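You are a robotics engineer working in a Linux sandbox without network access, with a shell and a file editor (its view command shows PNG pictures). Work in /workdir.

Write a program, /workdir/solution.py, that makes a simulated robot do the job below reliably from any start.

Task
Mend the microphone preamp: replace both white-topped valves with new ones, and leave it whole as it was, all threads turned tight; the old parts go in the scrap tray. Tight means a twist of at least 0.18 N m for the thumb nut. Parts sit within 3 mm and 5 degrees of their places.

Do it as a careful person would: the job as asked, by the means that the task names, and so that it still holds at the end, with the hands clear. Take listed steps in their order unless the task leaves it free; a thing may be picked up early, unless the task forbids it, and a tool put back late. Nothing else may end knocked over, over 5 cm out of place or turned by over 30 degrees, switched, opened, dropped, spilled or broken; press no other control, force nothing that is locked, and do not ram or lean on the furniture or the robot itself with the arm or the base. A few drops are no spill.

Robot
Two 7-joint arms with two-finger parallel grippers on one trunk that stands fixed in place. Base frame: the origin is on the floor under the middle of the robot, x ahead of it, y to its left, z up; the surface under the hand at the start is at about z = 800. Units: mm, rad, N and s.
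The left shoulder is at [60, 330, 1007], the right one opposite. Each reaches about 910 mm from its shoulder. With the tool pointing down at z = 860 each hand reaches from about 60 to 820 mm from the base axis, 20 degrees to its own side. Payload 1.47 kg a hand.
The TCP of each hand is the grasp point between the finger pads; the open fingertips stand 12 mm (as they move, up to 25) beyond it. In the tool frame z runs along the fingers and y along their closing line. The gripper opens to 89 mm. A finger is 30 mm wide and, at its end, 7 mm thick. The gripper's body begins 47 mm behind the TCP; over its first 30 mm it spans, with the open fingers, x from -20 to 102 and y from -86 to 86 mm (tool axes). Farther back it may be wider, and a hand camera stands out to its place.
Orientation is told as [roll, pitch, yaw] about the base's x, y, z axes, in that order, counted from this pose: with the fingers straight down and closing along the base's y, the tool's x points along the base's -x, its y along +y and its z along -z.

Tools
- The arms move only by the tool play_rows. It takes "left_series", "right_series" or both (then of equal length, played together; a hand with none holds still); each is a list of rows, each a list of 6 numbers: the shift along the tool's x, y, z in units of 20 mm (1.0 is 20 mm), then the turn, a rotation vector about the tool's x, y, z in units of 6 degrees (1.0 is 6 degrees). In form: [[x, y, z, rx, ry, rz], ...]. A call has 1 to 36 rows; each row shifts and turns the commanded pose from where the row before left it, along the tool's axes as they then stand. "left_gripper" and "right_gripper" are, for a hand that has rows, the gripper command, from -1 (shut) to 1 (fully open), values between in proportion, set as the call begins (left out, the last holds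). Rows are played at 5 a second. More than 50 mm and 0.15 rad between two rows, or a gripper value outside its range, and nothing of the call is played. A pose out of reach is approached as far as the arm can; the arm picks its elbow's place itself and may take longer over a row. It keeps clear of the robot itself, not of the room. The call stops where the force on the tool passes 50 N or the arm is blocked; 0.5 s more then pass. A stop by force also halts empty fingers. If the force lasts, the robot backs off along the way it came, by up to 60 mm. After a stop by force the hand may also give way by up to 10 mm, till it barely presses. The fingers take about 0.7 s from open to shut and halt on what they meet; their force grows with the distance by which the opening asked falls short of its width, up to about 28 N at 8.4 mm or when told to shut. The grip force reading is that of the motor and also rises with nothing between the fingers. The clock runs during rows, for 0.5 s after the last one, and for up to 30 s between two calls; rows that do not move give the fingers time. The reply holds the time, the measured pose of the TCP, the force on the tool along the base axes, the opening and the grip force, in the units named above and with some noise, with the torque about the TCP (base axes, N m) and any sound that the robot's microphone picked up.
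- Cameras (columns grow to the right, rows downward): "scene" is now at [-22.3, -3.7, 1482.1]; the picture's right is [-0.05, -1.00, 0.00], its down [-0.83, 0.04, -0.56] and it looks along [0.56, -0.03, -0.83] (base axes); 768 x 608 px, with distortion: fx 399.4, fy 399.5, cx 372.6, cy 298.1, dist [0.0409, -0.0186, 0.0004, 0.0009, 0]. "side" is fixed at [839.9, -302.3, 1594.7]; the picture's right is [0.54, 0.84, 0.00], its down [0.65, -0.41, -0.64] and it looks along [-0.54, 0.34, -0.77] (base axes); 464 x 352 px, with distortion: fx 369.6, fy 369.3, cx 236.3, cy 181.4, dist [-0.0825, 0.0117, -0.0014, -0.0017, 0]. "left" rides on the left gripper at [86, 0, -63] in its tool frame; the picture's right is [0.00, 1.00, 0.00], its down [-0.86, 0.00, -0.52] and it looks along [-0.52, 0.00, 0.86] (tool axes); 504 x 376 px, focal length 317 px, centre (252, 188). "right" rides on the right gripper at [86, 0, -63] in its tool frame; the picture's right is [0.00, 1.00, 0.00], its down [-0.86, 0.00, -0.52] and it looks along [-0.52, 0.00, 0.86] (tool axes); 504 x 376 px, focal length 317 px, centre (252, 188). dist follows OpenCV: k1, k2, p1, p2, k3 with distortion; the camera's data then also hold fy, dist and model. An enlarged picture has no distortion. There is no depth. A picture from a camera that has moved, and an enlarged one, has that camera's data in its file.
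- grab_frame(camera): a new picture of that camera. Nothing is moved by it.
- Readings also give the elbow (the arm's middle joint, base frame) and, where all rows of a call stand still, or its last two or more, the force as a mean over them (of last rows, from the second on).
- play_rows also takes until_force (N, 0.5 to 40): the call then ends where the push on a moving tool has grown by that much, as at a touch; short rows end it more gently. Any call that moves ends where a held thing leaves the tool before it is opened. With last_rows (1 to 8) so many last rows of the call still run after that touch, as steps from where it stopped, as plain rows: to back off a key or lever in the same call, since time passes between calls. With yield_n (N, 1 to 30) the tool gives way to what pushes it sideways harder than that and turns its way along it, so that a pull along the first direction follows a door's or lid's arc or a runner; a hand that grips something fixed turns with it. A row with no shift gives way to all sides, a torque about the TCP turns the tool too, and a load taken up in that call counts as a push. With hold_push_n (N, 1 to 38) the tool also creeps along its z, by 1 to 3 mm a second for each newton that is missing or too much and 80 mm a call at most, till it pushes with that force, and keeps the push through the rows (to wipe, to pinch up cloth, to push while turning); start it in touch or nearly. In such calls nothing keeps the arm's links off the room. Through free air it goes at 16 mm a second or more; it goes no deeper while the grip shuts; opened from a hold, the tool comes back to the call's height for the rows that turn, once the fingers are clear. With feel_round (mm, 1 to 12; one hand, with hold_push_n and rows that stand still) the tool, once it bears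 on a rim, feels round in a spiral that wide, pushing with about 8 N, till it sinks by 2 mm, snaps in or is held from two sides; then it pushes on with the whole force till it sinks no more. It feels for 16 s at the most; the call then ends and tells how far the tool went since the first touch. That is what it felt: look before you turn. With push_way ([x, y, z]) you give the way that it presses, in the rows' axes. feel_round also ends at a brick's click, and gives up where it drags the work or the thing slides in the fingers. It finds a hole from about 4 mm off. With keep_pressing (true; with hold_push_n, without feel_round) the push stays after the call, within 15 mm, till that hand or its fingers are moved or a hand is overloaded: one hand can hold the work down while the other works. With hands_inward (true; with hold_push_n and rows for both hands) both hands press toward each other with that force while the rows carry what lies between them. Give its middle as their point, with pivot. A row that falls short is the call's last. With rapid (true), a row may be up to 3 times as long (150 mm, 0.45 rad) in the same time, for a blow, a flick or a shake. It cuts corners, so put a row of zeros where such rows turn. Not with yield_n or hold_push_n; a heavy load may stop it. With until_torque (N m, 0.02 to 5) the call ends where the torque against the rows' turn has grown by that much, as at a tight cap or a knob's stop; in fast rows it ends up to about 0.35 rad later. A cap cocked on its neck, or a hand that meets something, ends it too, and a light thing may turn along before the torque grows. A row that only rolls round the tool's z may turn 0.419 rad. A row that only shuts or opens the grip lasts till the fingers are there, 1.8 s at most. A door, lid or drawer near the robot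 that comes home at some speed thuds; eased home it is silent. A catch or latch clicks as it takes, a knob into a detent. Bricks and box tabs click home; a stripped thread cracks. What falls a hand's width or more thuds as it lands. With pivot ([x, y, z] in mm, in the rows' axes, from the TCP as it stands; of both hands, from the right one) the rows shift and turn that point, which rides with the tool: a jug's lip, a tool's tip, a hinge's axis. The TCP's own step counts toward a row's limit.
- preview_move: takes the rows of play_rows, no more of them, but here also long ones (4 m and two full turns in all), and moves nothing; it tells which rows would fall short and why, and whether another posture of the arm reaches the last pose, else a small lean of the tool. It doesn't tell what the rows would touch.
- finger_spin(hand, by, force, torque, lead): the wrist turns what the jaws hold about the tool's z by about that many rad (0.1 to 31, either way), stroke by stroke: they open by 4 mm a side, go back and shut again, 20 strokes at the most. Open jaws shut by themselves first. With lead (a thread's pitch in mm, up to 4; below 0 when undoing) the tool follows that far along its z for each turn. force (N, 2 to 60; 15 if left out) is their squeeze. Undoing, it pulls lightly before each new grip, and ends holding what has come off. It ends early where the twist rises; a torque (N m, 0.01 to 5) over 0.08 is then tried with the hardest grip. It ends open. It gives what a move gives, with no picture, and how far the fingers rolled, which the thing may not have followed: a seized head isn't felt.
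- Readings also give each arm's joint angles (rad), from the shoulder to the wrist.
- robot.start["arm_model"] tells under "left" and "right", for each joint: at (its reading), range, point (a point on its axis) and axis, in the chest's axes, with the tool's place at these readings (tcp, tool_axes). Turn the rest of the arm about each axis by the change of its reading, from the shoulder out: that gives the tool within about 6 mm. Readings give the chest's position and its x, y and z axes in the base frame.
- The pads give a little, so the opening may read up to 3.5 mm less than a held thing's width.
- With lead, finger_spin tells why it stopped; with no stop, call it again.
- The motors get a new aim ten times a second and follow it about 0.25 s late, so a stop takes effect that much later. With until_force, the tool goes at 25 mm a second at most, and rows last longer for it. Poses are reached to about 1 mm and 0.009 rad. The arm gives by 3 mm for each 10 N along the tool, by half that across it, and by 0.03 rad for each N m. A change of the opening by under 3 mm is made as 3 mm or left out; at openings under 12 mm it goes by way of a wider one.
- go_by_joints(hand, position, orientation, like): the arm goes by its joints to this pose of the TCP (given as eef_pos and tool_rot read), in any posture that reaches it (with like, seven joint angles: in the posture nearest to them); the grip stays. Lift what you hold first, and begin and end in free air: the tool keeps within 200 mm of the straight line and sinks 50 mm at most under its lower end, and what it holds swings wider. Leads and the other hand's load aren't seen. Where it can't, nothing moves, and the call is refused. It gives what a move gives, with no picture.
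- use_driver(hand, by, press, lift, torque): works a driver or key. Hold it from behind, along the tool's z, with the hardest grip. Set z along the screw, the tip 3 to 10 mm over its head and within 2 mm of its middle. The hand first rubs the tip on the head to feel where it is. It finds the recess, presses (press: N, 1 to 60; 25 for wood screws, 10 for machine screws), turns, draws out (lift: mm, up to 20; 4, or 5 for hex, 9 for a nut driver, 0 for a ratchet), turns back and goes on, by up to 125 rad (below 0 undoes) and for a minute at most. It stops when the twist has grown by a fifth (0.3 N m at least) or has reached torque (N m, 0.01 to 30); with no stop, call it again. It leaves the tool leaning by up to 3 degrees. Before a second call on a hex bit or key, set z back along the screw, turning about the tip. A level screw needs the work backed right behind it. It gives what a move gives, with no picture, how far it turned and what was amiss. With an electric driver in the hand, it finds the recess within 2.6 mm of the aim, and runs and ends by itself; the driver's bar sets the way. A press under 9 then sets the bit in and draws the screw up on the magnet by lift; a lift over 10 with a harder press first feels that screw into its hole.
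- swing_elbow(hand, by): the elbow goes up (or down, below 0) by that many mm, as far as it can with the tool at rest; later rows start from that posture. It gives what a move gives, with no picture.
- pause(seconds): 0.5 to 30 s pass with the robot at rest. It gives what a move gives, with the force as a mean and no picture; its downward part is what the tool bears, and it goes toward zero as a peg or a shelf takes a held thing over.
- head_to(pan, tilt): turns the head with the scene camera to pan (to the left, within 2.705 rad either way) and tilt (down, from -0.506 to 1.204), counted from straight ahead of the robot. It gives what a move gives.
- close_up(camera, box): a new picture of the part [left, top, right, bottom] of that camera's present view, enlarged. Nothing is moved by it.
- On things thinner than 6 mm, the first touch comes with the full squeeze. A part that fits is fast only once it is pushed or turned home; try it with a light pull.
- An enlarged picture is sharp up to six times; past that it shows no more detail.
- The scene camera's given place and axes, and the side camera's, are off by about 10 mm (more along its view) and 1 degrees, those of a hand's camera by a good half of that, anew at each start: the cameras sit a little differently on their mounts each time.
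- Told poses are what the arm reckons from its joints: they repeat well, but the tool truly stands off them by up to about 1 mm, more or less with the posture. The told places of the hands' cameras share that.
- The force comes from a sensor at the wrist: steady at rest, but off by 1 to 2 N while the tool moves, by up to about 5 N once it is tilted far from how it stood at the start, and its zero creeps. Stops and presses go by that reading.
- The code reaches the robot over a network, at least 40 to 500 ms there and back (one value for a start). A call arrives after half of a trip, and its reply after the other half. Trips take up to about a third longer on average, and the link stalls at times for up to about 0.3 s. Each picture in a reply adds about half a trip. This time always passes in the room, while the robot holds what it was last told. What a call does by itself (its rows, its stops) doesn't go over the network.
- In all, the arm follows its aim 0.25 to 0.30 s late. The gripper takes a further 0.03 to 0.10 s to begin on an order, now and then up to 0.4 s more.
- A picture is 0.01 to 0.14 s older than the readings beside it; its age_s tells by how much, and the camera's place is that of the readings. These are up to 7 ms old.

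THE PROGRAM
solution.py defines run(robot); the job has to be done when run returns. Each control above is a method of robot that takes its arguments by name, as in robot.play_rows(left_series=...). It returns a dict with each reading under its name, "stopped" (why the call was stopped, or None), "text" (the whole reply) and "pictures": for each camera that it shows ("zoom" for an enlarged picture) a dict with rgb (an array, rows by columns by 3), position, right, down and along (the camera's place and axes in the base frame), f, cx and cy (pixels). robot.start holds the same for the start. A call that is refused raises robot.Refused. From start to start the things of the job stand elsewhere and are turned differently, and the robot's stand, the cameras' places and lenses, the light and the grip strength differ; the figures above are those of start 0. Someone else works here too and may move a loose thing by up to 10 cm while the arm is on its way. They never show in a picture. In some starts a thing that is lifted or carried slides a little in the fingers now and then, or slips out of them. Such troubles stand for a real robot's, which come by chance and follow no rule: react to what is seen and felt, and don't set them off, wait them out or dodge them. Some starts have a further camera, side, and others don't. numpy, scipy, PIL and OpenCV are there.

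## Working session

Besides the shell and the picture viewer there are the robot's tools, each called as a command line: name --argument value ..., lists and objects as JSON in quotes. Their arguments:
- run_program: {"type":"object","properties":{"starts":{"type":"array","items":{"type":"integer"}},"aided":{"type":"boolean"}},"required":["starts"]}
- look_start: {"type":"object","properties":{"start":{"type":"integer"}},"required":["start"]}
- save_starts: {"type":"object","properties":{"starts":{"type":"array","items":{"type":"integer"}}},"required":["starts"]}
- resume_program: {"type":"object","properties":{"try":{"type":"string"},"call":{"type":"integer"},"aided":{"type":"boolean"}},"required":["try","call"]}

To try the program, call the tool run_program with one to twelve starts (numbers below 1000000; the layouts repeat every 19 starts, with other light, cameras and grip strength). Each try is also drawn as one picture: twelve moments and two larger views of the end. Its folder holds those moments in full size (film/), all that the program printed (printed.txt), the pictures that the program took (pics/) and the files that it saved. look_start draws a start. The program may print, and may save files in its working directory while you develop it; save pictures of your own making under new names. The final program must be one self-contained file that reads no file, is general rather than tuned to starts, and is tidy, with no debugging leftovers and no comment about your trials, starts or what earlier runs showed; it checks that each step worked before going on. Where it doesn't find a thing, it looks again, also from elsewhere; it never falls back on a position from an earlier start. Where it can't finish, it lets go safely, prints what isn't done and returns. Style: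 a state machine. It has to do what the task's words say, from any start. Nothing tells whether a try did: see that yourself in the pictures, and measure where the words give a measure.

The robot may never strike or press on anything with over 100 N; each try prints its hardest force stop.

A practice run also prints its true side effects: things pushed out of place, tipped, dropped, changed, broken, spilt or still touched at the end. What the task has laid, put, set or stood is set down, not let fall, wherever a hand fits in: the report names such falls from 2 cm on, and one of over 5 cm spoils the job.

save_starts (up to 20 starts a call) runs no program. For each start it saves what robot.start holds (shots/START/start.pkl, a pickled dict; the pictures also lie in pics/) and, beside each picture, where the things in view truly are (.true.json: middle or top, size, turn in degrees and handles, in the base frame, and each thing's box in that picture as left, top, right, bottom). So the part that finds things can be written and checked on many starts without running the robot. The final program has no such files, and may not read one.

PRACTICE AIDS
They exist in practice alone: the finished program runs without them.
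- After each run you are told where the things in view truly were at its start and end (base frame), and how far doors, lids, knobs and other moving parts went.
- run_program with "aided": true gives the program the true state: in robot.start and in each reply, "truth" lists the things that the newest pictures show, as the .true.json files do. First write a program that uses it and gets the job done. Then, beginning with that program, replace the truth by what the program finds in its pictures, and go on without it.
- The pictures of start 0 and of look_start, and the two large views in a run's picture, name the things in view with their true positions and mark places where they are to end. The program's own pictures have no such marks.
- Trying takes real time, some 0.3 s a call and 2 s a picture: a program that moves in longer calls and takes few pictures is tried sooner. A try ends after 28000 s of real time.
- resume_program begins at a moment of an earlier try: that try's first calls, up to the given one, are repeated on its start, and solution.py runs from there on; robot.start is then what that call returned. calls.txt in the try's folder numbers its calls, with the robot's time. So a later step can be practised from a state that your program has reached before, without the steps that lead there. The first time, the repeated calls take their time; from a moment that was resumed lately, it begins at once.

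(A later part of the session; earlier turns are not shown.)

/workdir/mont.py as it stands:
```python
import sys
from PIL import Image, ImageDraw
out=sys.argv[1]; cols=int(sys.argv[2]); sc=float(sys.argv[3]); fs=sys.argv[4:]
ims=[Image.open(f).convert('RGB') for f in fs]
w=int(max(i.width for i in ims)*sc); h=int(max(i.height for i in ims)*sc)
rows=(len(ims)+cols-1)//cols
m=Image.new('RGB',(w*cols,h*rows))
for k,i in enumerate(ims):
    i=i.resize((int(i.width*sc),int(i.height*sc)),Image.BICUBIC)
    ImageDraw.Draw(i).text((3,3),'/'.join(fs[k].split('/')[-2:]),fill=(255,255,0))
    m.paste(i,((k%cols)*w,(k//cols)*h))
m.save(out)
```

View /workdir/v/m.png

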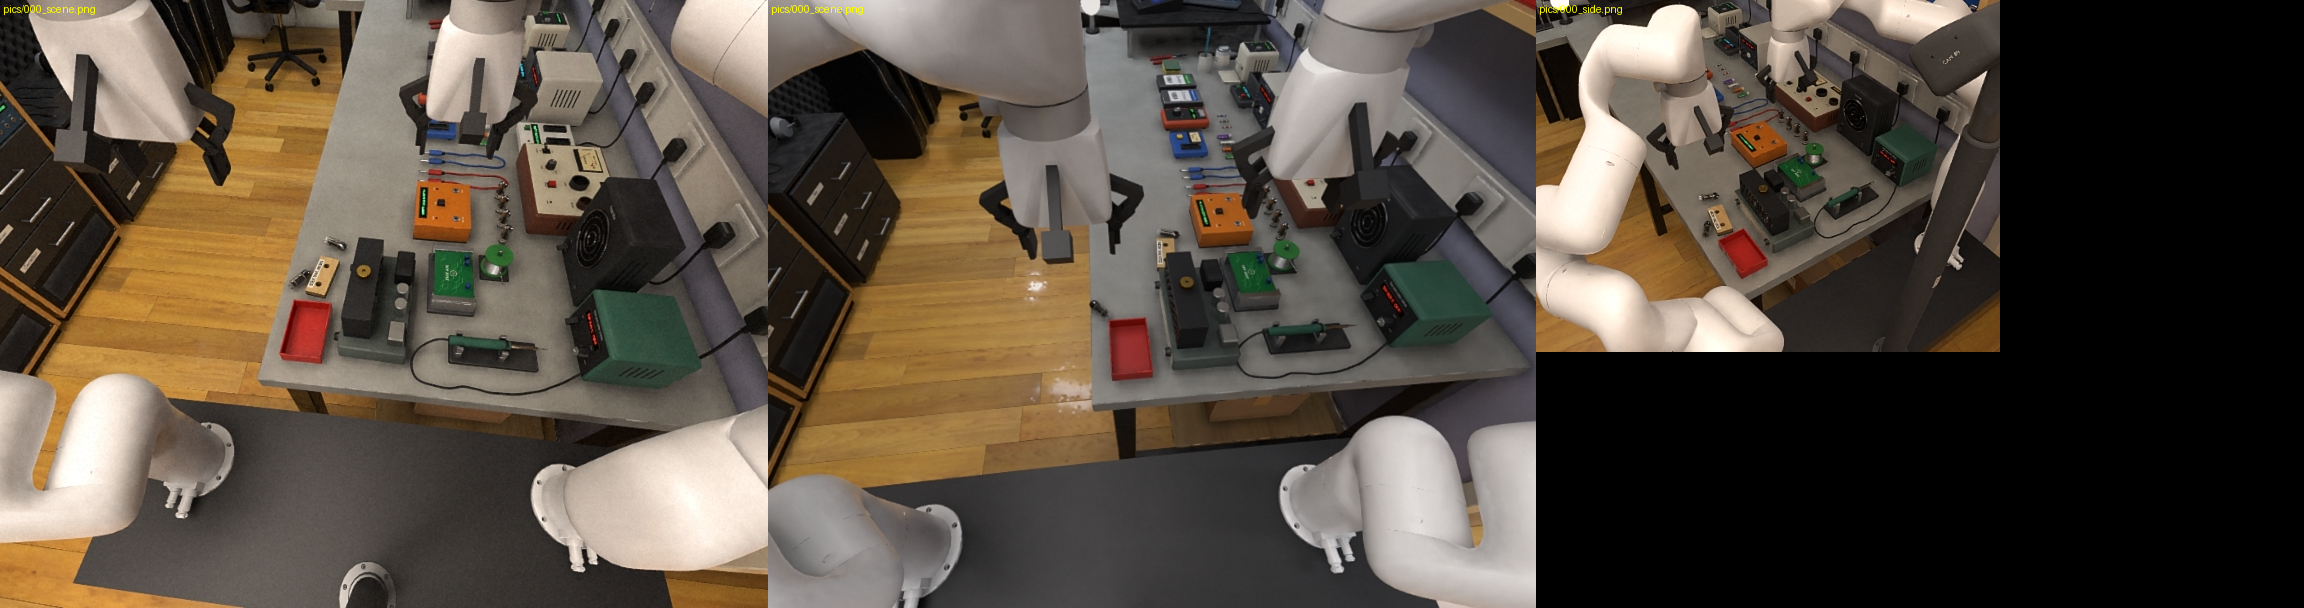

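```bash
cd /workdir; cat runs/002_start0/pics/*zoom*.json | head -c 900; echo; python3 - <<'E'
import pickle,numpy as np
np.set_printoptions(precision=6)
for n in ('nut','nut_z'):
    p=pickle.load(open(f'/workdir/runs/002_start0/{n}.pkl','rb')); print({k:v for k,v in p.items() if k not in('rgb','truth')})
E
mkdir -p src old; mv ex*.py old/
cat > src/a_base.py <<'E'
"""Replace the white-topped valves of the microphone preamp.

The job is a state machine (class Job). Lengths are in mm, angles in rad, forces in N.
"""
import itertools
from dataclasses import dataclass

import cv2
import numpy as np
from scipy import ndimage
from scipy.optimize import least_squares, minimize
from scipy.spatial.transform import Rotation

DEG = np.pi / 180
UP = np.array([0.0, 0.0, 1.0])

# Sizes of the things; the heights are counted from the floor.
TABLE = 800.0
CHASSIS_TOP = TABLE + 52
GUARD_SIZE = np.array([185.0, 51.0, 75.0])
GUARD_TOP = CHASSIS_TOP + GUARD_SIZE[2]
STUD_TOP = GUARD_TOP + 11
NUT_RADIUS, NUT_HEIGHT, NUT_PITCH = 13.5, 15.0, 1.0
NUT_TOP = GUARD_TOP + NUT_HEIGHT
VALVE_RADIUS, VALVE_LENGTH = 11.0, 60.0
VALVE_FOOT = CHASSIS_TOP + 2
SOCKET_TOP = VALVE_FOOT + 7.2
SOCKETS = (-69.0, -27.0, 27.0, 69.0)
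TRAY_SIZE = np.array([125.0, 80.0, 30.0])
TRAY_FLOOR = TABLE + 3
HOLDER_SIZE = np.array([100.0, 45.0, 16.0])


# ---------------------------------------------------------------- geometry

def unit(vector):
    return np.asarray(vector, float) / np.linalg.norm(vector)


def wrap(angle, period=2 * np.pi):
    return (angle + period / 2) % period - period / 2


def heading(angle):
    return np.array([np.cos(angle), np.sin(angle), 0.0])


def bearing(vector):
    return float(np.arctan2(vector[1], vector[0]))


def at(place, z):
    return np.array([place[0], place[1], z], float)


def turn(rotvec):
    return Rotation.from_rotvec(rotvec).as_matrix()


def rotvec_of(matrix):
    return Rotation.from_matrix(matrix).as_rotvec()


def frame(z, x):
    """Axes with the given z, and their x as near as can be to the given one."""
    z = unit(z)
    x = unit(x - z * np.dot(x, z))
    return np.stack([x, np.cross(z, x), z], axis=1)


def downward(side, lean=0.0, toward=0.0):
    """Tool axes: fingers down, camera on the given side, then the fingers leaned toward a bearing."""
    return turn(-lean * heading(toward + np.pi / 2)) @ frame(-UP, heading(side))


def circle(radius, z=0.0, count=36):
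    angles = np.linspace(0, 2 * np.pi, count, endpoint=False)
    return np.stack([radius * np.cos(angles), radius * np.sin(angles), np.full(count, z)], axis=1)


def corners(size):
    """Corners of a box that stands on the origin."""
    return np.array(list(itertools.product((-0.5, 0.5), (-0.5, 0.5), (0.0, 1.0)))) * size


@dataclass
class Spot:
    """Where a thing is on the bench, and how it is turned about the vertical."""
    x: float
    y: float
    yaw: float = 0.0

    @property
    def xy(self):
        return np.array([self.x, self.y])

    def point(self, along=0.0, across=0.0, z=0.0):
        return self.carry(np.array([along, across, z]))

    def carry(self, points):
        """From the thing's own axes to the base frame."""
        c, s = np.cos(self.yaw), np.sin(self.yaw)
        return points @ np.array([[c, s, 0], [-s, c, 0], [0, 0, 1]]) + [self.x, self.y, 0.0]

    def own(self, points):
        """From the base frame to the thing's own axes."""
        c, s = np.cos(self.yaw), np.sin(self.yaw)
        return (points - [self.x, self.y, 0.0]) @ np.array([[c, -s, 0], [s, c, 0], [0, 0, 1]])

    def gap(self, other):
        return float(np.linalg.norm(self.xy - other.xy))


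class Grid:
    """A rectangle of the bench in square cells; the first index runs along x."""

    def __init__(self, low, high, step):
        self.low, self.step = np.array(low[:2], float), step
        self.x, self.y = np.meshgrid(np.arange(low[0], high[0], step), np.arange(low[1], high[1], step),
                                     indexing="ij")
        self.shape = self.x.shape

    @classmethod
    def around(cls, middle, reach, step):
        return cls(np.asarray(middle[:2]) - reach, np.asarray(middle[:2]) + reach + step / 2, step)

    def points(self, z):
        return np.stack([self.x, self.y, np.full(self.shape, z)], axis=-1)

    def place(self, index):
        return self.low + np.asarray(index) * self.step

    def read(self, cells, points):
        index = np.rint((points[..., :2] - self.low) / self.step).astype(int)
        return cells[index[..., 0].clip(0, self.shape[0] - 1), index[..., 1].clip(0, self.shape[1] - 1)]

    def disc(self, radius):
        """A round kernel of that radius."""
        n = int(np.ceil(radius / self.step))
        i, j = np.mgrid[-n:n + 1, -n:n + 1]
        return (np.hypot(i, j) * self.step <= radius).astype(np.uint8)


class View:
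    """A picture with its camera; mount corrects the camera's place and turn, in its own axes."""

    def __init__(self, picture, mount=np.zeros(6)):
        self.picture = picture
        self.rgb = np.asarray(picture["rgb"], np.float32)
        axes = np.stack([picture["right"], picture["down"], picture["along"]], axis=1)
        self.origin = picture["position"] + axes @ mount[:3]
        self.axes = axes @ turn(mount[3:])
        self.focal = np.array([picture["f"], picture.get("fy", picture["f"])], float)
        self.centre = np.array([picture["cx"], picture["cy"]], float)
        self.dist = picture.get("dist")

    def project(self, points):
        local = (np.asarray(points, float) - self.origin) @ self.axes
        flat = local[..., :2] / np.maximum(local[..., 2:], 1.0)
        if self.dist is not None:
            k1, k2, p1, p2, k3 = self.dist
            x, y = flat[..., 0], flat[..., 1]
            r2 = np.minimum(x * x + y * y, 2.0)
            gain = 1 + k1 * r2 + k2 * r2 ** 2 + k3 * r2 ** 3
            flat = np.stack([x * gain + 2 * p1 * x * y + p2 * (r2 + 2 * x * x),
                             y * gain + p1 * (r2 + 2 * y * y) + 2 * p2 * x * y], axis=-1)
        return flat * self.focal + self.centre - 0.5

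    def covers(self, points, border=2):
        pixels = self.project(points)
        return ((pixels >= border) & (pixels <= np.array(self.rgb.shape[1::-1]) - 1 - border)).all(axis=-1)

    def pixel_size(self, point):
        return np.linalg.norm(point - self.origin) / self.focal[0]

    def sample(self, points, image=None):
        """The picture (or an image of its size) at a two-dimensional array of points."""
        pixels = self.project(points).astype(np.float32)
        return cv2.remap(self.rgb if image is None else image, pixels[..., 0], pixels[..., 1],
                         cv2.INTER_LINEAR, borderMode=cv2.BORDER_REPLICATE)

    def plan(self, grid, z):
        """The picture as a plan of the level at height z."""
        points = grid.points(z)
        ratio = grid.step / self.pixel_size(points[grid.shape[0] // 2, grid.shape[1] // 2])
        return self.sample(points, cv2.GaussianBlur(self.rgb, (0, 0), 0.4 * ratio) if ratio > 1.5 else None)

    def onto(self, points, z):
        """Where the lines of sight through the points meet the level at height z."""
        rays = points - self.origin
        return self.origin + rays * ((z - self.origin[2]) / rays[..., 2:])
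E
cat > src/b_see.py <<'E'


# ---------------------------------------------------------------- seeing

def ramp(values, low, high):
    return np.clip((values - low) / (high - low), 0, 1).astype(np.float32)


def brightness(rgb):
    return rgb.mean(axis=-1) + 4


def yellowness(rgb):
    """Near 1 on brass and wood; near 0 on grey, red and orange."""
    red, green, blue = np.moveaxis(rgb + 6, -1, 0)
    return ramp((green - blue) / green, 0.15, 0.35) * ramp(green / red, 0.52, 0.62) * ramp(red / green, 0.98, 1.08)


def redness(rgb):
    red, green, blue = np.moveaxis(rgb + 6, -1, 0)
    return ramp(red / np.maximum(green, blue), 1.4, 2.0) * ramp(blue / green, 0.55, 0.7)


def mean_in(image, kernel):
    return cv2.filter2D(image.astype(np.float32), -1, (kernel / kernel.sum()).astype(np.float32),
                        borderType=cv2.BORDER_REPLICATE)


def ring(grid, inner, outer):
    kernel = grid.disc(outer).astype(np.float32)
    n = len(kernel) // 2
    i, j = np.mgrid[-n:n + 1, -n:n + 1]
    return kernel * (np.hypot(i, j) * grid.step >= inner)


def peak(image):
    return np.unravel_index(np.argmax(image), image.shape)


def outline(view, body, spot, count=120):
    """Points on the edge of a convex body as the view shows it, and the ways out from them.

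    The points are in the body's axes, the ways out are level and in the base frame."""
    flat = view.onto(spot.carry(body), body[:, 2].max())
    hull = cv2.convexHull(flat[:, :2].astype(np.float32), returnPoints=False).ravel()
    following = np.roll(hull, -1)
    sides = flat[following] - flat[hull]
    lengths = np.linalg.norm(sides, axis=1)
    ends = np.cumsum(lengths)
    run = (np.arange(count) + 0.5) * ends[-1] / count
    side = np.searchsorted(ends, run)
    share = (1 - (ends[side] - run) / lengths[side])[:, None]
    points = body[hull[side]] * (1 - share) + body[following[side]] * share
    return points, np.cross(sides[side], UP) / lengths[side, None]


def fit_outline(view, image, body, spot, widths=(4.0, 1.5), turns=True):
    """Shift and turn a convex body until its outline lies where the image falls off.

    Gives the spot and the mean fall across the outline."""
    size = np.linalg.norm(body[:, :2], axis=1).max()
    pixel = view.pixel_size(spot.point(z=body[:, 2].max()))
    fall = 0.0
    for width in widths:
        width = max(width, 1.2 * pixel)
        smooth = cv2.GaussianBlur(image, (0, 0), width / pixel)
        points, outward = outline(view, body, spot)

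        def moved(change, start=spot):
            return Spot(start.x + change[0], start.y + change[1], start.yaw + turns * change[2] / size)

        def rise(change):
            edge = moved(change).carry(points)
            both = view.project(np.stack([edge + outward * width, edge - outward * width]))
            outer, inner = ndimage.map_coordinates(smooth, [both[..., 1], both[..., 0]], order=1, mode="nearest")
            return float((outer - inner).mean())

        best = minimize(rise, np.zeros(3), method="Nelder-Mead", options=dict(
            initial_simplex=np.vstack([np.zeros(3), np.eye(3) * width]), xatol=0.02, fatol=1e-4))
        spot, fall = moved(best.x), -best.fun / 0.68
    return spot, fall


def nut_body(foot):
    return np.vstack([circle(NUT_RADIUS - 0.3, foot + NUT_HEIGHT), circle(NUT_RADIUS - 0.3, foot + 5)])


def spot_nut(view, grid, foot, allowed=True):
    """The most nut-like patch on the grid: yellow, as wide as the nut, with nothing yellow round it."""
    z = foot + NUT_HEIGHT - 3
    rgb = view.plan(grid, z)
    yellow = yellowness(rgb) * view.covers(grid.points(z))
    score = mean_in(yellow, ring(grid, 5, 12)) - 2 * mean_in(yellow, ring(grid, 17, 24))
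    if foot > TABLE:
        light = brightness(rgb)
        score *= ramp(mean_in(light, ring(grid, 5, 12)) / mean_in(light, ring(grid, 17, 23)), 1.0, 1.5)
    index = peak(score * allowed)
    return Spot(*grid.place(index)) if (score * allowed)[index] > 0.4 else None


def find_nut(view, near, reach, foot):
    """The nut's axis, if the nut stands at that height within reach of a place."""
    spot = spot_nut(view, Grid.around(near, reach + 20, 1.0), foot)
    if spot is None:
        return None
    spot, fall = fit_outline(view, yellowness(view.rgb), nut_body(foot), spot, (2.0, 0.6), turns=False)
    return spot if fall > 0.5 else None
E
cat > t_nut.py <<'E'
exec(open('src/a_base.py').read()+open('src/b_see.py').read())
import pickle,json,glob
for s in range(39):
    d=pickle.load(open(f'shots/{s}/start.pkl','rb')); v=View(d['pictures']['scene'])
    t=[t for f in glob.glob(f'shots/{s}/pics/*scene.true.json') for t in json.load(open(f))['things'] if t['name']=='thumb nut'][0]
    sp=spot_nut(v,Grid((200,-450),(850,450),1.5),GUARD_TOP)
    print(s,None if sp is None else np.round(sp.xy-t['centre'][:2]),end=' | ')
for n in ('nut','nut_z'):
    v=View(pickle.load(open(f'runs/002_start0/{n}.pkl','rb'))); print(find_nut(v,(387,-44),30,GUARD_TOP))
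E
python3 t_nut.py
```

```text
{"position": [462.4, 114.9, 1030.5], "right": [0.0025, 1.0, -0.0011], "down": [0.9945, -0.0024, 0.1048], "along": [0.1048, -0.0013, -0.9945], "f": 1268.0, "cx": 249.6, "cy": 191.2, "age_s": 0.098}{"position": [538.7, 65.4, 1049.2], "right": [-0.0003, 1.0, 0.0009], "down": [0.9937, 0.0002, 0.1113], "along": [0.1113, 0.0009, -0.9937], "f": 1268.0, "cx": 548.4, "cy": -274.0, "age_s": 0.089}{"position": [538.1, 64.3, 1050.7], "right": [0.0001, 1.0, 0.0004], "down": [0.9936, -0.0002, 0.1126], "along": [0.1126, 0.0003, -0.9936], "f": 1268.0, "cx": 676.0, "cy": 160.0, "age_s": 0.075}{"position": [365.9, -43.9, 1133.8], "right": [0.0, 1.0, 0.0018], "down": [0.9939, -0.0003, 0.1097], "along": [0.1097, 0.0017, -0.9939], "f": 1268.0, "cx": 255.6, "cy": 196.4, "age_s": 0.073}{"position": [388.5, 159.1, 1053.5], "right": [1.0, -0.001, 0.0007], "down": [-0.0012, -0.6296, 0.7769], "along": [-0.0003, -0
{'position': array([ 366.1,  -43.8, 1134. ]), 'right': array([-9.0e-04,  1.0e+00,  1.8e-03]), 'down': array([9.938e-01, 6.000e-04, 1.106e-01]), 'along': array([ 0.1106,  0.0019, -0.9938]), 'f': 317.0, 'cx': 252.0, 'cy': 188.0, 'age_s': 0.074}
{'position': array([ 365.9,  -43.9, 1133.8]), 'right': array([0.    , 1.    , 0.0018]), 'down': array([ 9.939e-01, -3.000e-04,  1.097e-01]), 'along': array([ 0.1097,  0.0017, -0.9939]), 'f': 1268.0, 'cx': 255.6, 'cy': 196.4, 'age_s': 0.073}
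0 [-22. -13.] | 1 [18.  6.] | 2 [  1. -11.] | 3 [ 2. -2.] | 4 [ 25. -11.] | 5 [ 9. 11.] | 6 [-8.  0.] | 7 [-15.  -2.] | 8 [-24.  -7.] | 9 [12. -6.] | 10 [32. -8.] | 11 [-8. -8.] | 12 [16. -6.] | 13 [ 4. -2.] | 14 [  0. -13.] | 15 [-18.   7.] | 16 [2. 6.] | 17 [ -3. -12.] | 18 [  5. -10.] | 19 [  8. -19.] | 20 [ -6. -17.] | 21 [-6. -8.] | 22 [6. 6.] | 23 [ 8. -6.] | 24 [-14.   4.] | 25 [-12.   3.] | 26 [-15.  -8.] | 27 [ -9. -18.] | 28 [-14.   4.] | 29 [-12. -16.] | 30 [2. 1.] | 31 [ 6. -3.] | 32 [-2.  4.] | 33 [ 2. -1.] | 34 [-9. -6.] | 35 [2. 4.] | 36 [12. -4.] | 37 [-12.  -2.] | 38 [2. 8.] | Spot(x=np.float64(391.069211978683), y=np.float64(-51.90778887184926), yaw=np.float64(0.0))
Spot(x=np.float64(392.1690103251751), y=np.float64(-51.266335649094664), yaw=np.float64(0.0))
```

```bash
cd /workdir; cat > src/c_hand.py <<'E'


# ---------------------------------------------------------------- the hands

CAMERA = np.array([86.0, 0.0, -63.0])
SIGHT = np.array([-0.5175, 0.0, 0.8557])
LEVEL_LEAN = 31.2 * DEG
FULL_OPENING = 88.9
STILL = [0.0] * 6


class Trouble(Exception):
    """A step did not work out; the job may try it again."""


class Link:
    """The robot, and its newest reply."""

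    def __init__(self, robot):
        self.robot = robot
        self.reply = robot.start

    def call(self, control, **arguments):
        try:
            self.reply = getattr(self.robot, control)(**arguments)
        except self.robot.Refused as refusal:
            raise Trouble(f"{control} was refused: {refusal}") from None
        return self.reply

    def picture(self, camera, box=None):
        if box is None:
            return self.robot.grab_frame(camera=camera)["pictures"][camera]
        return self.robot.close_up(camera=camera, box=box)["pictures"]["zoom"]


def fingertip(opening):
    """How far the fingertips stand beyond the TCP."""
    return float(np.interp(opening, [0, 22, 33, 44, 58, 71, 89], [25, 25.8, 25.6, 24.3, 22.1, 19.1, 13]))


def sight_pose(target, distance, axes):
    """The place of the TCP from which the hand's camera looks at the target."""
    return target - axes @ (SIGHT * distance + CAMERA)


class Hand:
    """One arm. It keeps count of its commanded pose, from which all rows go on."""

    def __init__(self, link, name):
        self.link, self.name = link, name
        start = link.robot.start
        model = start["arm_model"][name]
        self.shoulder = np.array(start["chest position"]) + model["point"][0]
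        self.roll_sign = -np.sign(np.dot(model["axis"][6], model["tool_axes"][2]))
        self.mount = np.zeros(6)
        self.place, self.axes = self.measured()

    def read(self, reading):
        return np.array(self.link.reply[f"{self.name}_{reading}"], float)

    @property
    def opening(self):
        return float(self.read("gripper_width"))

    def measured(self):
        return self.read("eef_pos"), Rotation.from_euler("xyz", self.read("tool_rot")).as_matrix() @ downward(np.pi)

    def sync(self):
        self.place, self.axes = self.measured()

    def outward(self, place):
        return bearing(place[:2] - self.shoulder[:2])

    def stance(self, place, axes):
        """How far the wrist is from the shoulder, and how far its last joint is from the middle of its range."""
        to_shoulder = self.shoulder - (place - 247 * axes[:, 2])
        along = to_shoulder @ axes[:, 2]
        across = to_shoulder - along * axes[:, 2]
        stretch = np.hypot(along, np.linalg.norm(across) - 76)
        to_elbow = to_shoulder * 0.55 + UP * np.sqrt(max(325 ** 2 - stretch ** 2 / 4, 0)) * 0.5
        return stretch, float(np.arctan2(-to_elbow @ axes[:, 1], -to_elbow @ axes[:, 0]))

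    def reaches(self, place, axes):
        stretch, roll = self.stance(place, axes)
        return 230 < stretch < 636 and abs(roll) < 155 * DEG

    def angles(self, place, axes, roll=None):
        """The camera's side and the lean, counted so that the last joint stays within its range."""
        swing = np.cross(-UP, axes[:, 2])
        swing *= np.arccos(np.clip(-axes[2, 2], -1, 1)) / max(np.linalg.norm(swing), 1e-9)
        roll = self.stance(place, axes)[1] if roll is None else roll
        expected = self.outward(place - 247 * axes[:, 2]) + roll
        return np.array([expected + wrap(bearing(turn(-swing) @ axes[:, 0]) - expected), swing[0], swing[1]])

    def path(self, poses, step=45.0, sweep=0.14):
        """Legs of evenly spaced poses, from the commanded pose through the given ones."""
        place = self.place
        angles = self.angles(place, self.axes, self.roll_sign * self.read("joint angles")[6])
        legs = []
        for goal, axes in poses:
            change = self.angles(goal, axes) - angles
            if abs(wrap(change[0])) < 10 * DEG and np.linalg.norm(goal - place) < 100:
                change[0] = wrap(change[0])
            turning = abs(change[0]) + np.linalg.norm(change[1:])
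            count = int(max(1, np.ceil(np.linalg.norm(goal - place) / step), np.ceil(turning / sweep)))
            leg = []
            for share in np.arange(1, count + 1) / count:
                side, *swing = angles + change * share
                leg.append((place + (goal - place) * share, turn([*swing, 0.0]) @ downward(side)))
            legs.append(leg)
            place, angles = goal, angles + change
        return legs

    def rows(self, poses):
        place, axes, rows = self.place, self.axes, []
        for goal, goal_axes in poses:
            rows.append([*map(float, axes.T @ (goal - place) / 20),
                         *map(float, rotvec_of(axes.T @ goal_axes) / (6 * DEG))])
            place, axes = goal, goal_axes
        return rows

    def play(self, rows, opening=None, **options):
        if opening is not None:
            options[f"{self.name}_gripper"] = float(np.clip(2 * opening / FULL_OPENING - 1, -1, 1))
        return self.link.call("play_rows", **{f"{self.name}_series": rows}, **options)

    def can_follow(self, poses):
        """Whether the robot expects to get through these poses."""
        for scale in (1, 2, 3):
            rows = self.rows([pose for leg in self.path(poses, 150.0 * scale, 0.4 * scale) for pose in leg])
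            if len(rows) <= 36:
                break
        try:
            reply = self.link.robot.preview_move(**{f"{self.name}_series": rows})
        except self.link.robot.Refused:
            return False
        return "every row is in reach" in reply["text"]

    def follow(self, poses, opening=None, step=45.0):
        """Go through free air by way of the poses."""
        rows = self.rows([pose for leg in self.path(poses, step) for pose in leg + leg[-1:]])
        for first in range(0, len(rows), 36):
            stopped = self.play(rows[first:first + 36], opening)["stopped"]
            if stopped:
                self.sync()
                raise Trouble(f"the {self.name} hand was stopped: {stopped}")
        self.place, self.axes = poses[-1]
        place, axes = self.measured()
        if np.linalg.norm(place - self.place) > 6 or np.linalg.norm(rotvec_of(axes.T @ self.axes)) > 3 * DEG:
            self.sync()
            raise Trouble(f"the {self.name} hand fell short of its aim")

    def go(self, place, axes=None, opening=None, step=45.0):
        self.follow([(place, self.axes if axes is None else axes)], opening, step)

    def settle(self, place, axes=None, opening=None, step=45.0):
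        """Go, and take up what the arm misses by."""
        axes = self.axes if axes is None else axes
        self.go(place, axes, opening, step)
        if np.linalg.norm(self.measured()[0] - place) > 0.3:
            self.sync()
            self.go(place, axes)

    def view(self, target=None, reach=None):
        """A picture by the hand's camera; with a target, enlarged to the part within reach of it."""
        if target is None:
            return View(self.link.picture(self.name), self.mount)
        place, axes = self.measured()
        whole = dict(self.link.robot.start["pictures"][self.name], position=place + axes @ CAMERA,
                     right=axes[:, 1], down=axes @ np.cross(SIGHT, [0, 1, 0]), along=axes @ SIGHT)
        view = View(whole, self.mount)
        size = np.array(view.rgb.shape[1::-1], float)
        half = size / 2 * np.clip(2 * reach / view.pixel_size(target) / size[1], 1 / 6, 1)
        middle = np.clip(view.project(target), half, size - half)
        box = [int(round(side)) for side in (*(middle - half), *(middle + half))]
        return View(self.link.picture(self.name, box), self.mount)


def fit_mount(sightings, guess):
    """The camera's error on its mount, and the nut's place, from sightings of the nut's top.

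    A sighting is (picture, line of sight in the camera's axes, expected error in mm)."""
    def misses(values):
        out = [values[:3] / 6, values[3:6] / (0.7 * DEG), [(values[8] - NUT_TOP) / 0.7]]
        for picture, ray, error in sightings:
            view = View(picture, values[:6])
            out.append((view.onto(view.origin + view.axes @ ray, values[8]) - values[6:])[:2] / error)
        return np.concatenate(out)

    best = least_squares(misses, np.r_[np.zeros(6), guess.xy, NUT_TOP], x_scale=[1, 1, 1, .01, .01, .01, 1, 1, 1])
    return best.x[:6], Spot(*best.x[6:8]), best.fun[7:]
E
cat > ex_survey.py <<'E'

import pickle
np.set_printoptions(precision=2, suppress=True, linewidth=170)
def run(robot):
    link = Link(robot); L, R = Hand(link, 'left'), Hand(link, 'right')
    out = dict(views=[], truth={}, cal={})
    def note():
        for t in link.reply.get('truth', []) :
            if 'centre' in t: out['truth'][(t['name'], tuple(t['centre']))] = t
    orig = link.picture
    def picture(camera, box=None):
        rep = robot.grab_frame(camera=camera) if box is None else robot.close_up(camera=camera, box=box)
        for t in rep.get('truth', []):
            if 'centre' in t: out['truth'][(t['name'], tuple(t['centre']))] = t
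        return rep['pictures'][camera if box is None else 'zoom']
    link.picture = picture
    note()
    nut = spot_nut(View(robot.start['pictures']['scene']), Grid((200, -450), (850, 450), 1.5), GUARD_TOP)
    def park(h):
        p = np.array([270., max(nut.y - 300, -330), 1100]) if h is R else np.array([290., 400, 1100])
        h.go(p, downward(h.outward(p)), FULL_OPENING)
        print('park', h.name, h.read('joint angles'), h.read('elbow'), link.reply['time'])
    def calibrate(h, nut):
        b = h.outward(nut.xy); S = []
        plan = [(0, LEVEL_LEAN, 250, 0), (-100, 0, 270, 110), (-100, 0, 158, 0), (0, 0, 158, 0), (100, 0, 158, 0), (100, 0, 270, -110), (0, LEVEL_LEAN, 190, 0)]
        for k, (tw, lean, dist, side) in enumerate(plan):
            axes = downward(b + tw * DEG, lean, b); top = nut.point(z=NUT_TOP)
            p = sight_pose(top, dist, axes) + axes[:, 1] * side
            while not h.reaches(p, axes) and dist > 160:
                dist -= 20; p = sight_pose(top, dist, axes) + axes[:, 1] * side
            h.go(p, axes)
            reach = 70 if k == 0 else 105 if k == len(plan) - 1 else 35
            v = h.view(top, reach)
            sp = find_nut(v, nut.xy, min(reach, 60), GUARD_TOP)
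            print(h.name, k, link.reply['time'], 'err', h.measured()[0] - p, 'stance', np.array(h.stance(p, axes)), 'q7', h.roll_sign * h.read('joint angles')[6], 'el', h.read('elbow'), sp and sp.xy)
            out['views'].append((f'{h.name}{k}', v.picture))
            if sp is None: continue
            S.append((v.picture, v.axes.T @ unit(sp.point(z=NUT_TOP) - v.origin), 0.6 if lean else 0.4 if side else 0.15))
            h.mount, nut, res = fit_mount(S, sp)
        print('mount', h.mount[:3], h.mount[3:] / DEG, 'nut', nut.xy, 'res', res)
        out['cal'][h.name] = (h.mount, nut.xy)
        return nut
    try:
        park(R)
        nut = calibrate(L, nut)
        for k, (dx, lean) in enumerate([(-115, 0), (-40, LEVEL_LEAN), (125, LEVEL_LEAN), (280, LEVEL_LEAN)]):
            axes = downward(-15 * DEG, lean, -15 * DEG)
            eye = np.array([nut.x + dx, nut.y + 35, 1150.])
            while not L.reaches(eye - axes @ CAMERA, axes) and eye[0] > 500: eye += [-10, 5, 0]
            L.go(eye - axes @ CAMERA, axes)
            print('survey', eye, link.reply['time'], L.read('joint angles'))
            out['views'].append((f's{k}', L.view().picture))
        vs = [np.array(t['centre'], float) for t in out['truth'].values() if 'topped valve' in t['name'] and t.get('tilt', 0) > 45]
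        for k, c in enumerate(vs):
            h = L
            b = h.outward(c); axes = downward(b, LEVEL_LEAN, b); p = sight_pose(c, 230, axes)
            if not h.reaches(p, axes): print('no reach', c); continue
            h.go(at(p, max(p[2], 1010)), axes)
            out['views'].append((f'v{k}', h.view(c, 50).picture))
            axes = downward(b + 1.0 - 2 * k); p = at(c, 985)
            if h.reaches(p, axes):
                h.go(p, axes); out['views'].append((f'w{k}', h.view(c, 50).picture))
        L.go(at(L.place - [80, 0, 0], 1060))
        park(L)
        calibrate(R, nut)
    finally:
        print([ (t['name'], t['centre']) for t in out['truth'].values() if 'nut' in t['name']], link.reply['time'])
        pickle.dump(out, open('survey.pkl', 'wb'))
E
cat src/a_base.py src/b_see.py src/c_hand.py ex_survey.py > solution.py; python3 -c "import solution"
```

```text
(no output)
```

run_program --starts '[1,6]' --aided true

```text
start 1: the program ran to its end; ended at 79 s after 45 calls; force stops 0; side effects: none; picture: runs/010_start1/film.png
truly, at the start (base frame, mm): microphone preamp middle [515.0, -119.0, 869.0], turned 180.0 degrees; valve guard middle [515.0, -94.0, 889.0], turned 180.0 degrees; silver-topped valve middle [670.0, -5.0, 811.0], turned -92.0 degrees; silver-topped valve middle [542.0, -94.0, 884.0], turned 180.0 degrees; silver-topped valve middle [567.0, -21.0, 811.0], turned -19.0 degrees; silver-topped valve middle [446.0, -94.0, 884.0], turned 180.0 degrees; thumb nut middle [515.0, -94.0, 934.0], turned 180.0 degrees; white-topped valve middle [584.0, -94.0, 884.0], turned 180.0 degrees; white-topped valve middle [488.0, -94.0, 884.0], turned 180.0 degrees; scrap tray top [455.0, 20.0, 803.0], turned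 180.0 degrees; soldering iron middle [452.0, -352.0, 841.0], turned -90.0 degrees; soldering iron cord middle [397.0, -320.0, 809.0]; soldering iron rest middle [450.0, -350.0, 825.0], turned -90.0 degrees; scrap tray middle [455.0, 20.0, 815.0], turned 180.0 degrees; circuit board middle [610.0, -270.0, 850.0], turned 180.0 degrees; circuit board holder middle [610.0, -270.0, 823.0], turned 180.0 degrees
truly, at the end (base frame, mm): microphone preamp middle [515.0, -119.0, 869.0], turned 180.0 degrees; valve guard middle [515.0, -94.0, 889.0], turned 180.0 degrees; silver-topped valve middle [670.0, -5.0, 811.0], turned -92.0 degrees; silver-topped valve middle [567.0, -21.0, 811.0], turned -19.0 degrees; thumb nut middle [515.0, -94.0, 934.0], turned 180.0 degrees; scrap tray top [455.0, 20.0, 803.0], turned 180.0 degrees; scrap tray middle [455.0, 20.0, 815.0], turned 180.0 degrees; circuit board middle [610.0, -270.0, 850.0], turned 180.0 degrees; soldering iron middle [452.0, -352.0, 841.0], turned -90.0 degrees; valve holder middle [600.0, 20.0, 808.0], turned 180.0 degrees; circuit board holder middle [610.0, -270.0, 823.0], turned 180.0 degrees; soldering iron cord middle [397.0, -320.0, 809.0]; soldering iron rest middle [450.0, -350.0, 825.0], turned -90.0 degrees; solder wire reel middle [640.0, -368.0, 831.0], turned -90.0 degrees; solder reel stand middle [665.0, -368.0, 833.0], turned -90.0 degrees; lead tester test button middle [810.0, -240.0, 856.0], slid to -0.0 (shut 0.0, open 3.0)
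truly, parts that move: tip temperature knob turns from 0 (shut) to 270 (open) degrees: 0 at the start, 0 to 0 on the way, 0 at the end; soldering station power switch turns from 0 (shut) to 48 (open) degrees: -0 at the start, -0 to -0 on the way, -0 at the end; lead tester test button slides from 0 (shut) to 3 (open) mm: -0 at the start, -0 to -0 on the way, -0 at the end
park right [ 0.1  -0.91 -0.05  2.35 -0.04  1.69  0.06] [-136.9 -353.  1229.1] 5.6
left 0 11.0 err [-0.13 -0.32 -0.67] stance [474.11  -0.  ] q7 0.002 el [  96.1  297.8 1301.1] [516.8 -99.6]
left 1 15.7 err [ 0.14 -0.21 -0.34] stance [558.96  -1.64] q7 -1.632 el [ 123.1  264.  1289.8] [506.96 -92.65]
left 2 17.9 err [ 0.31 -0.19 -0.2 ] stance [602.55  -1.73] q7 -1.73 el [ 204.   195.9 1231. ] [517.09 -94.99]
left 3 21.8 err [ 0.33 -0.06 -0.5 ] stance [598.96   0.03] q7 -0.054 el [ 186.1  182.  1232.1] None
left 4 25.6 err [ 0.17  0.55 -1.4 ] stance [603.58   1.78] q7 1.614 el [ 175.1  160.  1222.1] [515.05 -95.28]
left 5 27.7 err [-0.09  0.38 -0.44] stance [553.69   1.71] q7 1.653 el [ 113.1  263.9 1291.9] [512.93 -94.93]
left 6 32.5 err [ 0.64 -0.41 -0.66] stance [436.45   0.04] q7 0.066 el [  97.8  295.  1299.9] [514.91 -95.78]
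mount [-2.27  3.59 -9.78] [-0.08 -0.05 -0.25] nut [515.1 -95. ] res [-0.29 -0.89  0.08 -0.05  0.35  0.18 -0.03  0.38 -0.52 -0.05 -0.37 -1.2 ]
survey [ 400.1  -60.  1150. ] 35.4 [ 1.42 -0.12 -0.43  1.81 -0.05  1.43  0.74]
survey [ 475.1  -60.  1150. ] 37.4 [ 1.3  -0.14 -0.39  2.1  -0.53  0.78  0.94]
survey [ 640.1  -60.  1150. ] 39.5 [ 1.11  0.3  -0.52  1.67 -0.08  0.71  0.44]
survey [ 785.1  -55.  1150. ] 41.7 [ 0.72  0.81 -0.39  0.87  0.18  0.96  0.2 ]
park left [ 0.3  -0.87 -0.33  2.29 -0.25  1.69  0.36] [-117.9  403.  1234.1] 54.8
right 0 57.3 err [-0.1   0.35  1.83] stance [379.73  -0.  ] q7 0.068 el [ -12.9 -344.9 1295.3] [509.28 -93.66]
right 1 62.0 err [-0.14  0.41  1.66] stance [470.99  -1.67] q7 -1.571 el [  19.  -309.9 1300.9] [514.57 -90.4 ]
right 2 64.1 err [-0.05  0.95  0.9 ] stance [503.88  -1.76] q7 -1.805 el [ 143.1 -303.  1292.1] None
right 3 68.0 err [0.36 0.63 1.5 ] stance [499.57  -0.  ] q7 -0.049 el [ 138.1 -305.9 1293.1] [514.37 -93.68]
right 4 71.9 err [-0.24  0.57  1.4 ] stance [503.83   1.75] q7 1.688 el [ 144.9 -308.9 1290.9] [515.15 -96.85]
right 5 74.1 err [0.04 0.1  0.76] stance [474.51   1.66] q7 1.817 el [  12. -297. 1299.] [511.01 -92.79]
right 6 78.7 err [-0.44  0.05  1.24] stance [342.01  -0.  ] q7 0.494 el [ -39.1 -248.1 1276.2] [514.69 -95.12]
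mount [ 1.84 -2.87 -8.17] [0.2  0.34 0.25] nut [515.09 -94.43] res [-1.95 -0.77  0.04 -0.52  0.32  0.62  0.47 -0.09 -0.52  0.3  -0.49 -1.02]
[('thumb nut', [515.0, -94.0, 934.0])] 78.7

start 6: the program ran to its end; ended at 93 s after 45 calls; force stops 0; side effects: none; picture: runs/010_start6/film.png
truly, at the start (base frame, mm): microphone preamp middle [415.0, -169.0, 869.0], turned 180.0 degrees; valve guard middle [415.0, -144.0, 889.0], turned 180.0 degrees; silver-topped valve middle [460.0, 28.0, 811.0], turned 40.0 degrees; silver-topped valve middle [442.0, -144.0, 884.0], turned 180.0 degrees; silver-topped valve middle [686.0, -158.0, 810.0], turned -18.0 degrees; silver-topped valve middle [346.0, -144.0, 884.0], turned 180.0 degrees; thumb nut middle [415.0, -144.0, 934.0], turned 180.0 degrees; white-topped valve middle [484.0, -144.0, 884.0], turned 180.0 degrees; white-topped valve middle [388.0, -144.0, 884.0], turned 180.0 degrees; scrap tray top [355.0, -30.0, 803.0], turned 180.0 degrees; scrap tray middle [355.0, -30.0, 815.0], turned 180.0 degrees; soldering iron middle [352.0, -402.0, 841.0], turned -90.0 degrees; circuit board middle [510.0, -320.0, 850.0], turned 180.0 degrees; soldering iron cord middle [297.0, -370.0, 809.0]; soldering iron rest middle [350.0, -400.0, 825.0], turned -90.0 degrees; circuit board holder middle [510.0, -320.0, 823.0], turned 180.0 degrees
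truly, at the end (base frame, mm): microphone preamp middle [415.0, -169.0, 869.0], turned 180.0 degrees; valve guard middle [415.0, -144.0, 889.0], turned 180.0 degrees; silver-topped valve middle [460.0, 28.0, 811.0], turned 40.0 degrees; silver-topped valve middle [686.0, -158.0, 810.0], turned -18.0 degrees; thumb nut middle [415.0, -144.0, 934.0], turned 180.0 degrees; scrap tray top [355.0, -30.0, 803.0], turned 180.0 degrees; scrap tray middle [355.0, -30.0, 815.0], turned 180.0 degrees; circuit board middle [510.0, -320.0, 850.0], turned 180.0 degrees; soldering iron middle [352.0, -402.0, 841.0], turned -90.0 degrees; circuit board holder middle [510.0, -320.0, 823.0], turned 180.0 degrees; soldering iron cord middle [297.0, -370.0, 809.0]; soldering iron rest middle [350.0, -400.0, 825.0], turned -90.0 degrees; valve holder middle [615.0, -141.0, 808.0], turned 174.0 degrees; solder wire reel middle [540.0, -418.0, 831.0], turned -90.0 degrees; solder reel stand middle [565.0, -418.0, 833.0], turned -90.0 degrees; lead tester test button middle [710.0, -290.0, 856.0], slid to -0.0 (shut 0.0, open 3.0)
truly, parts that move: tip temperature knob turns from 0 (shut) to 270 (open) degrees: 0 at the start, 0 to 0 on the way, 0 at the end; soldering station power switch turns from 0 (shut) to 48 (open) degrees: -0 at the start, -0 to -0 on the way, -0 at the end; lead tester test button slides from 0 (shut) to 3 (open) mm: -0 at the start, -0 to -0 on the way, -0 at the end
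park right [ 0.08 -0.9  -0.04  2.35 -0.03  1.69  0.05] [-136.1 -347.  1231.1] 5.7
left 0 10.9 err [ 0.16 -0.15 -0.27] stance [437.9  -0. ] q7 -0.082 el [  47.9  314.  1304. ] [ 422.81 -152.01]
left 1 16.1 err [-0.24 -0.68 -0.44] stance [539.36  -1.69] q7 -1.679 el [  98.9  278.1 1298. ] [ 401.51 -148.14]
left 2 18.7 err [-0.59 -0.49 -0.9 ] stance [575.5   -1.76] q7 -1.674 el [ 181.  213. 1253.] [ 414.62 -144.36]
left 3 23.1 err [-0.11 -0.12 -0.3 ] stance [571.14  -0.01] q7 0.021 el [ 164.1  206.9 1256.8] [ 415.23 -143.97]
left 4 27.6 err [ 0.14  0.04 -0.5 ] stance [575.67   1.74] q7 1.703 el [ 150.1  191.1 1254. ] [ 414.7  -143.31]
left 5 30.2 err [-0.38  0.25  0.26] stance [531.34   1.66] q7 1.66 el [  94.2  291.  1300. ] [ 415.12 -144.02]
left 6 35.4 err [-0.05 -0.36  0.14] stance [409.1   -0.02] q7 -0.005 el [  76.   316.2 1304.1] [ 414.35 -143.21]
mount [ 3.34 10.56  0.42] [-0.23 -0.42 -0.25] nut [ 414.78 -143.46] res [ 0.04  0.02 -0.08  0.06  0.28  0.39  0.36 -0.68 -0.47  0.2   0.02 -0.04 -0.61  0.27]
survey [ 299.78 -108.46 1150.  ] 39.0 [ 1.1  -0.12  0.1   1.82  0.01  1.43  0.94]
survey [ 374.78 -108.46 1150.  ] 41.7 [ 1.1  -0.16  0.04  2.12 -0.53  0.89  1.16]
survey [ 539.78 -108.46 1150.  ] 44.4 [ 0.93  0.13 -0.09  1.82 -0.41  0.77  0.82]
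survey [ 694.78 -108.46 1150.  ] 47.1 [ 0.73  0.55 -0.09  1.25 -0.21  0.85  0.51]
park left [ 0.21 -0.85 -0.28  2.3  -0.21  1.67  0.29] [-118.9  383.1 1238.9] 65.0
right 0 67.8 err [ 0.18 -0.23  0.23] stance [307.59   0.  ] q7 0.119 el [-117.  -383.1 1240. ] [ 413.93 -140.37]
right 1 73.0 err [ 0.87 -0.33  0.26] stance [407.93  -1.64] q7 -1.344 el [ -84.  -277.9 1262.9] [ 416.06 -144.6 ]
right 2 75.5 err [0.49 0.68 0.3 ] stance [412.23  -1.76] q7 -1.567 el [  12. -283. 1297.] [ 416.41 -143.1 ]
right 3 79.9 err [ 0.61 -0.45 -0.3 ] stance [408.86   0.  ] q7 0.113 el [  18.8 -309.  1300.9] [ 414.87 -143.76]
right 4 84.3 err [ 0.86 -0.36  0.2 ] stance [412.79   1.76] q7 1.806 el [  32.  -326.  1302.9] [ 414.83 -144.39]
right 5 86.9 err [ 1.2   0.19 -0.34] stance [407.57   1.63] q7 1.78 el [ -76.  -357.  1269.9] [ 414.53 -144.04]
right 6 92.1 err [ 1.26 -0.42  0.14] stance [259.05   0.  ] q7 0.497 el [-144.9 -286.1 1218.1] [ 414.62 -144.14]
mount [ 5.02  1.58 -5.21] [ 0.13 -0.27  0.09] nut [ 414.77 -144.08] res [ 0.09 -0.15 -0.11  0.04 -1.   -0.26  0.66  1.29  0.43 -1.   -0.02  0.01 -0.24 -0.05]
[('thumb nut', [415.0, -144.0, 934.0])] 92.1
```

```bash
cd /workdir; python3 mont.py v/m.png 7 0.62 $(ls runs/010_start1/pics/*.png | tail -n 22 | head -21) $(ls runs/010_start6/pics/*.png | tail -n 22 | head -14); ls runs/010_start1/pics/*.png | wc -l
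```

```text
25
```

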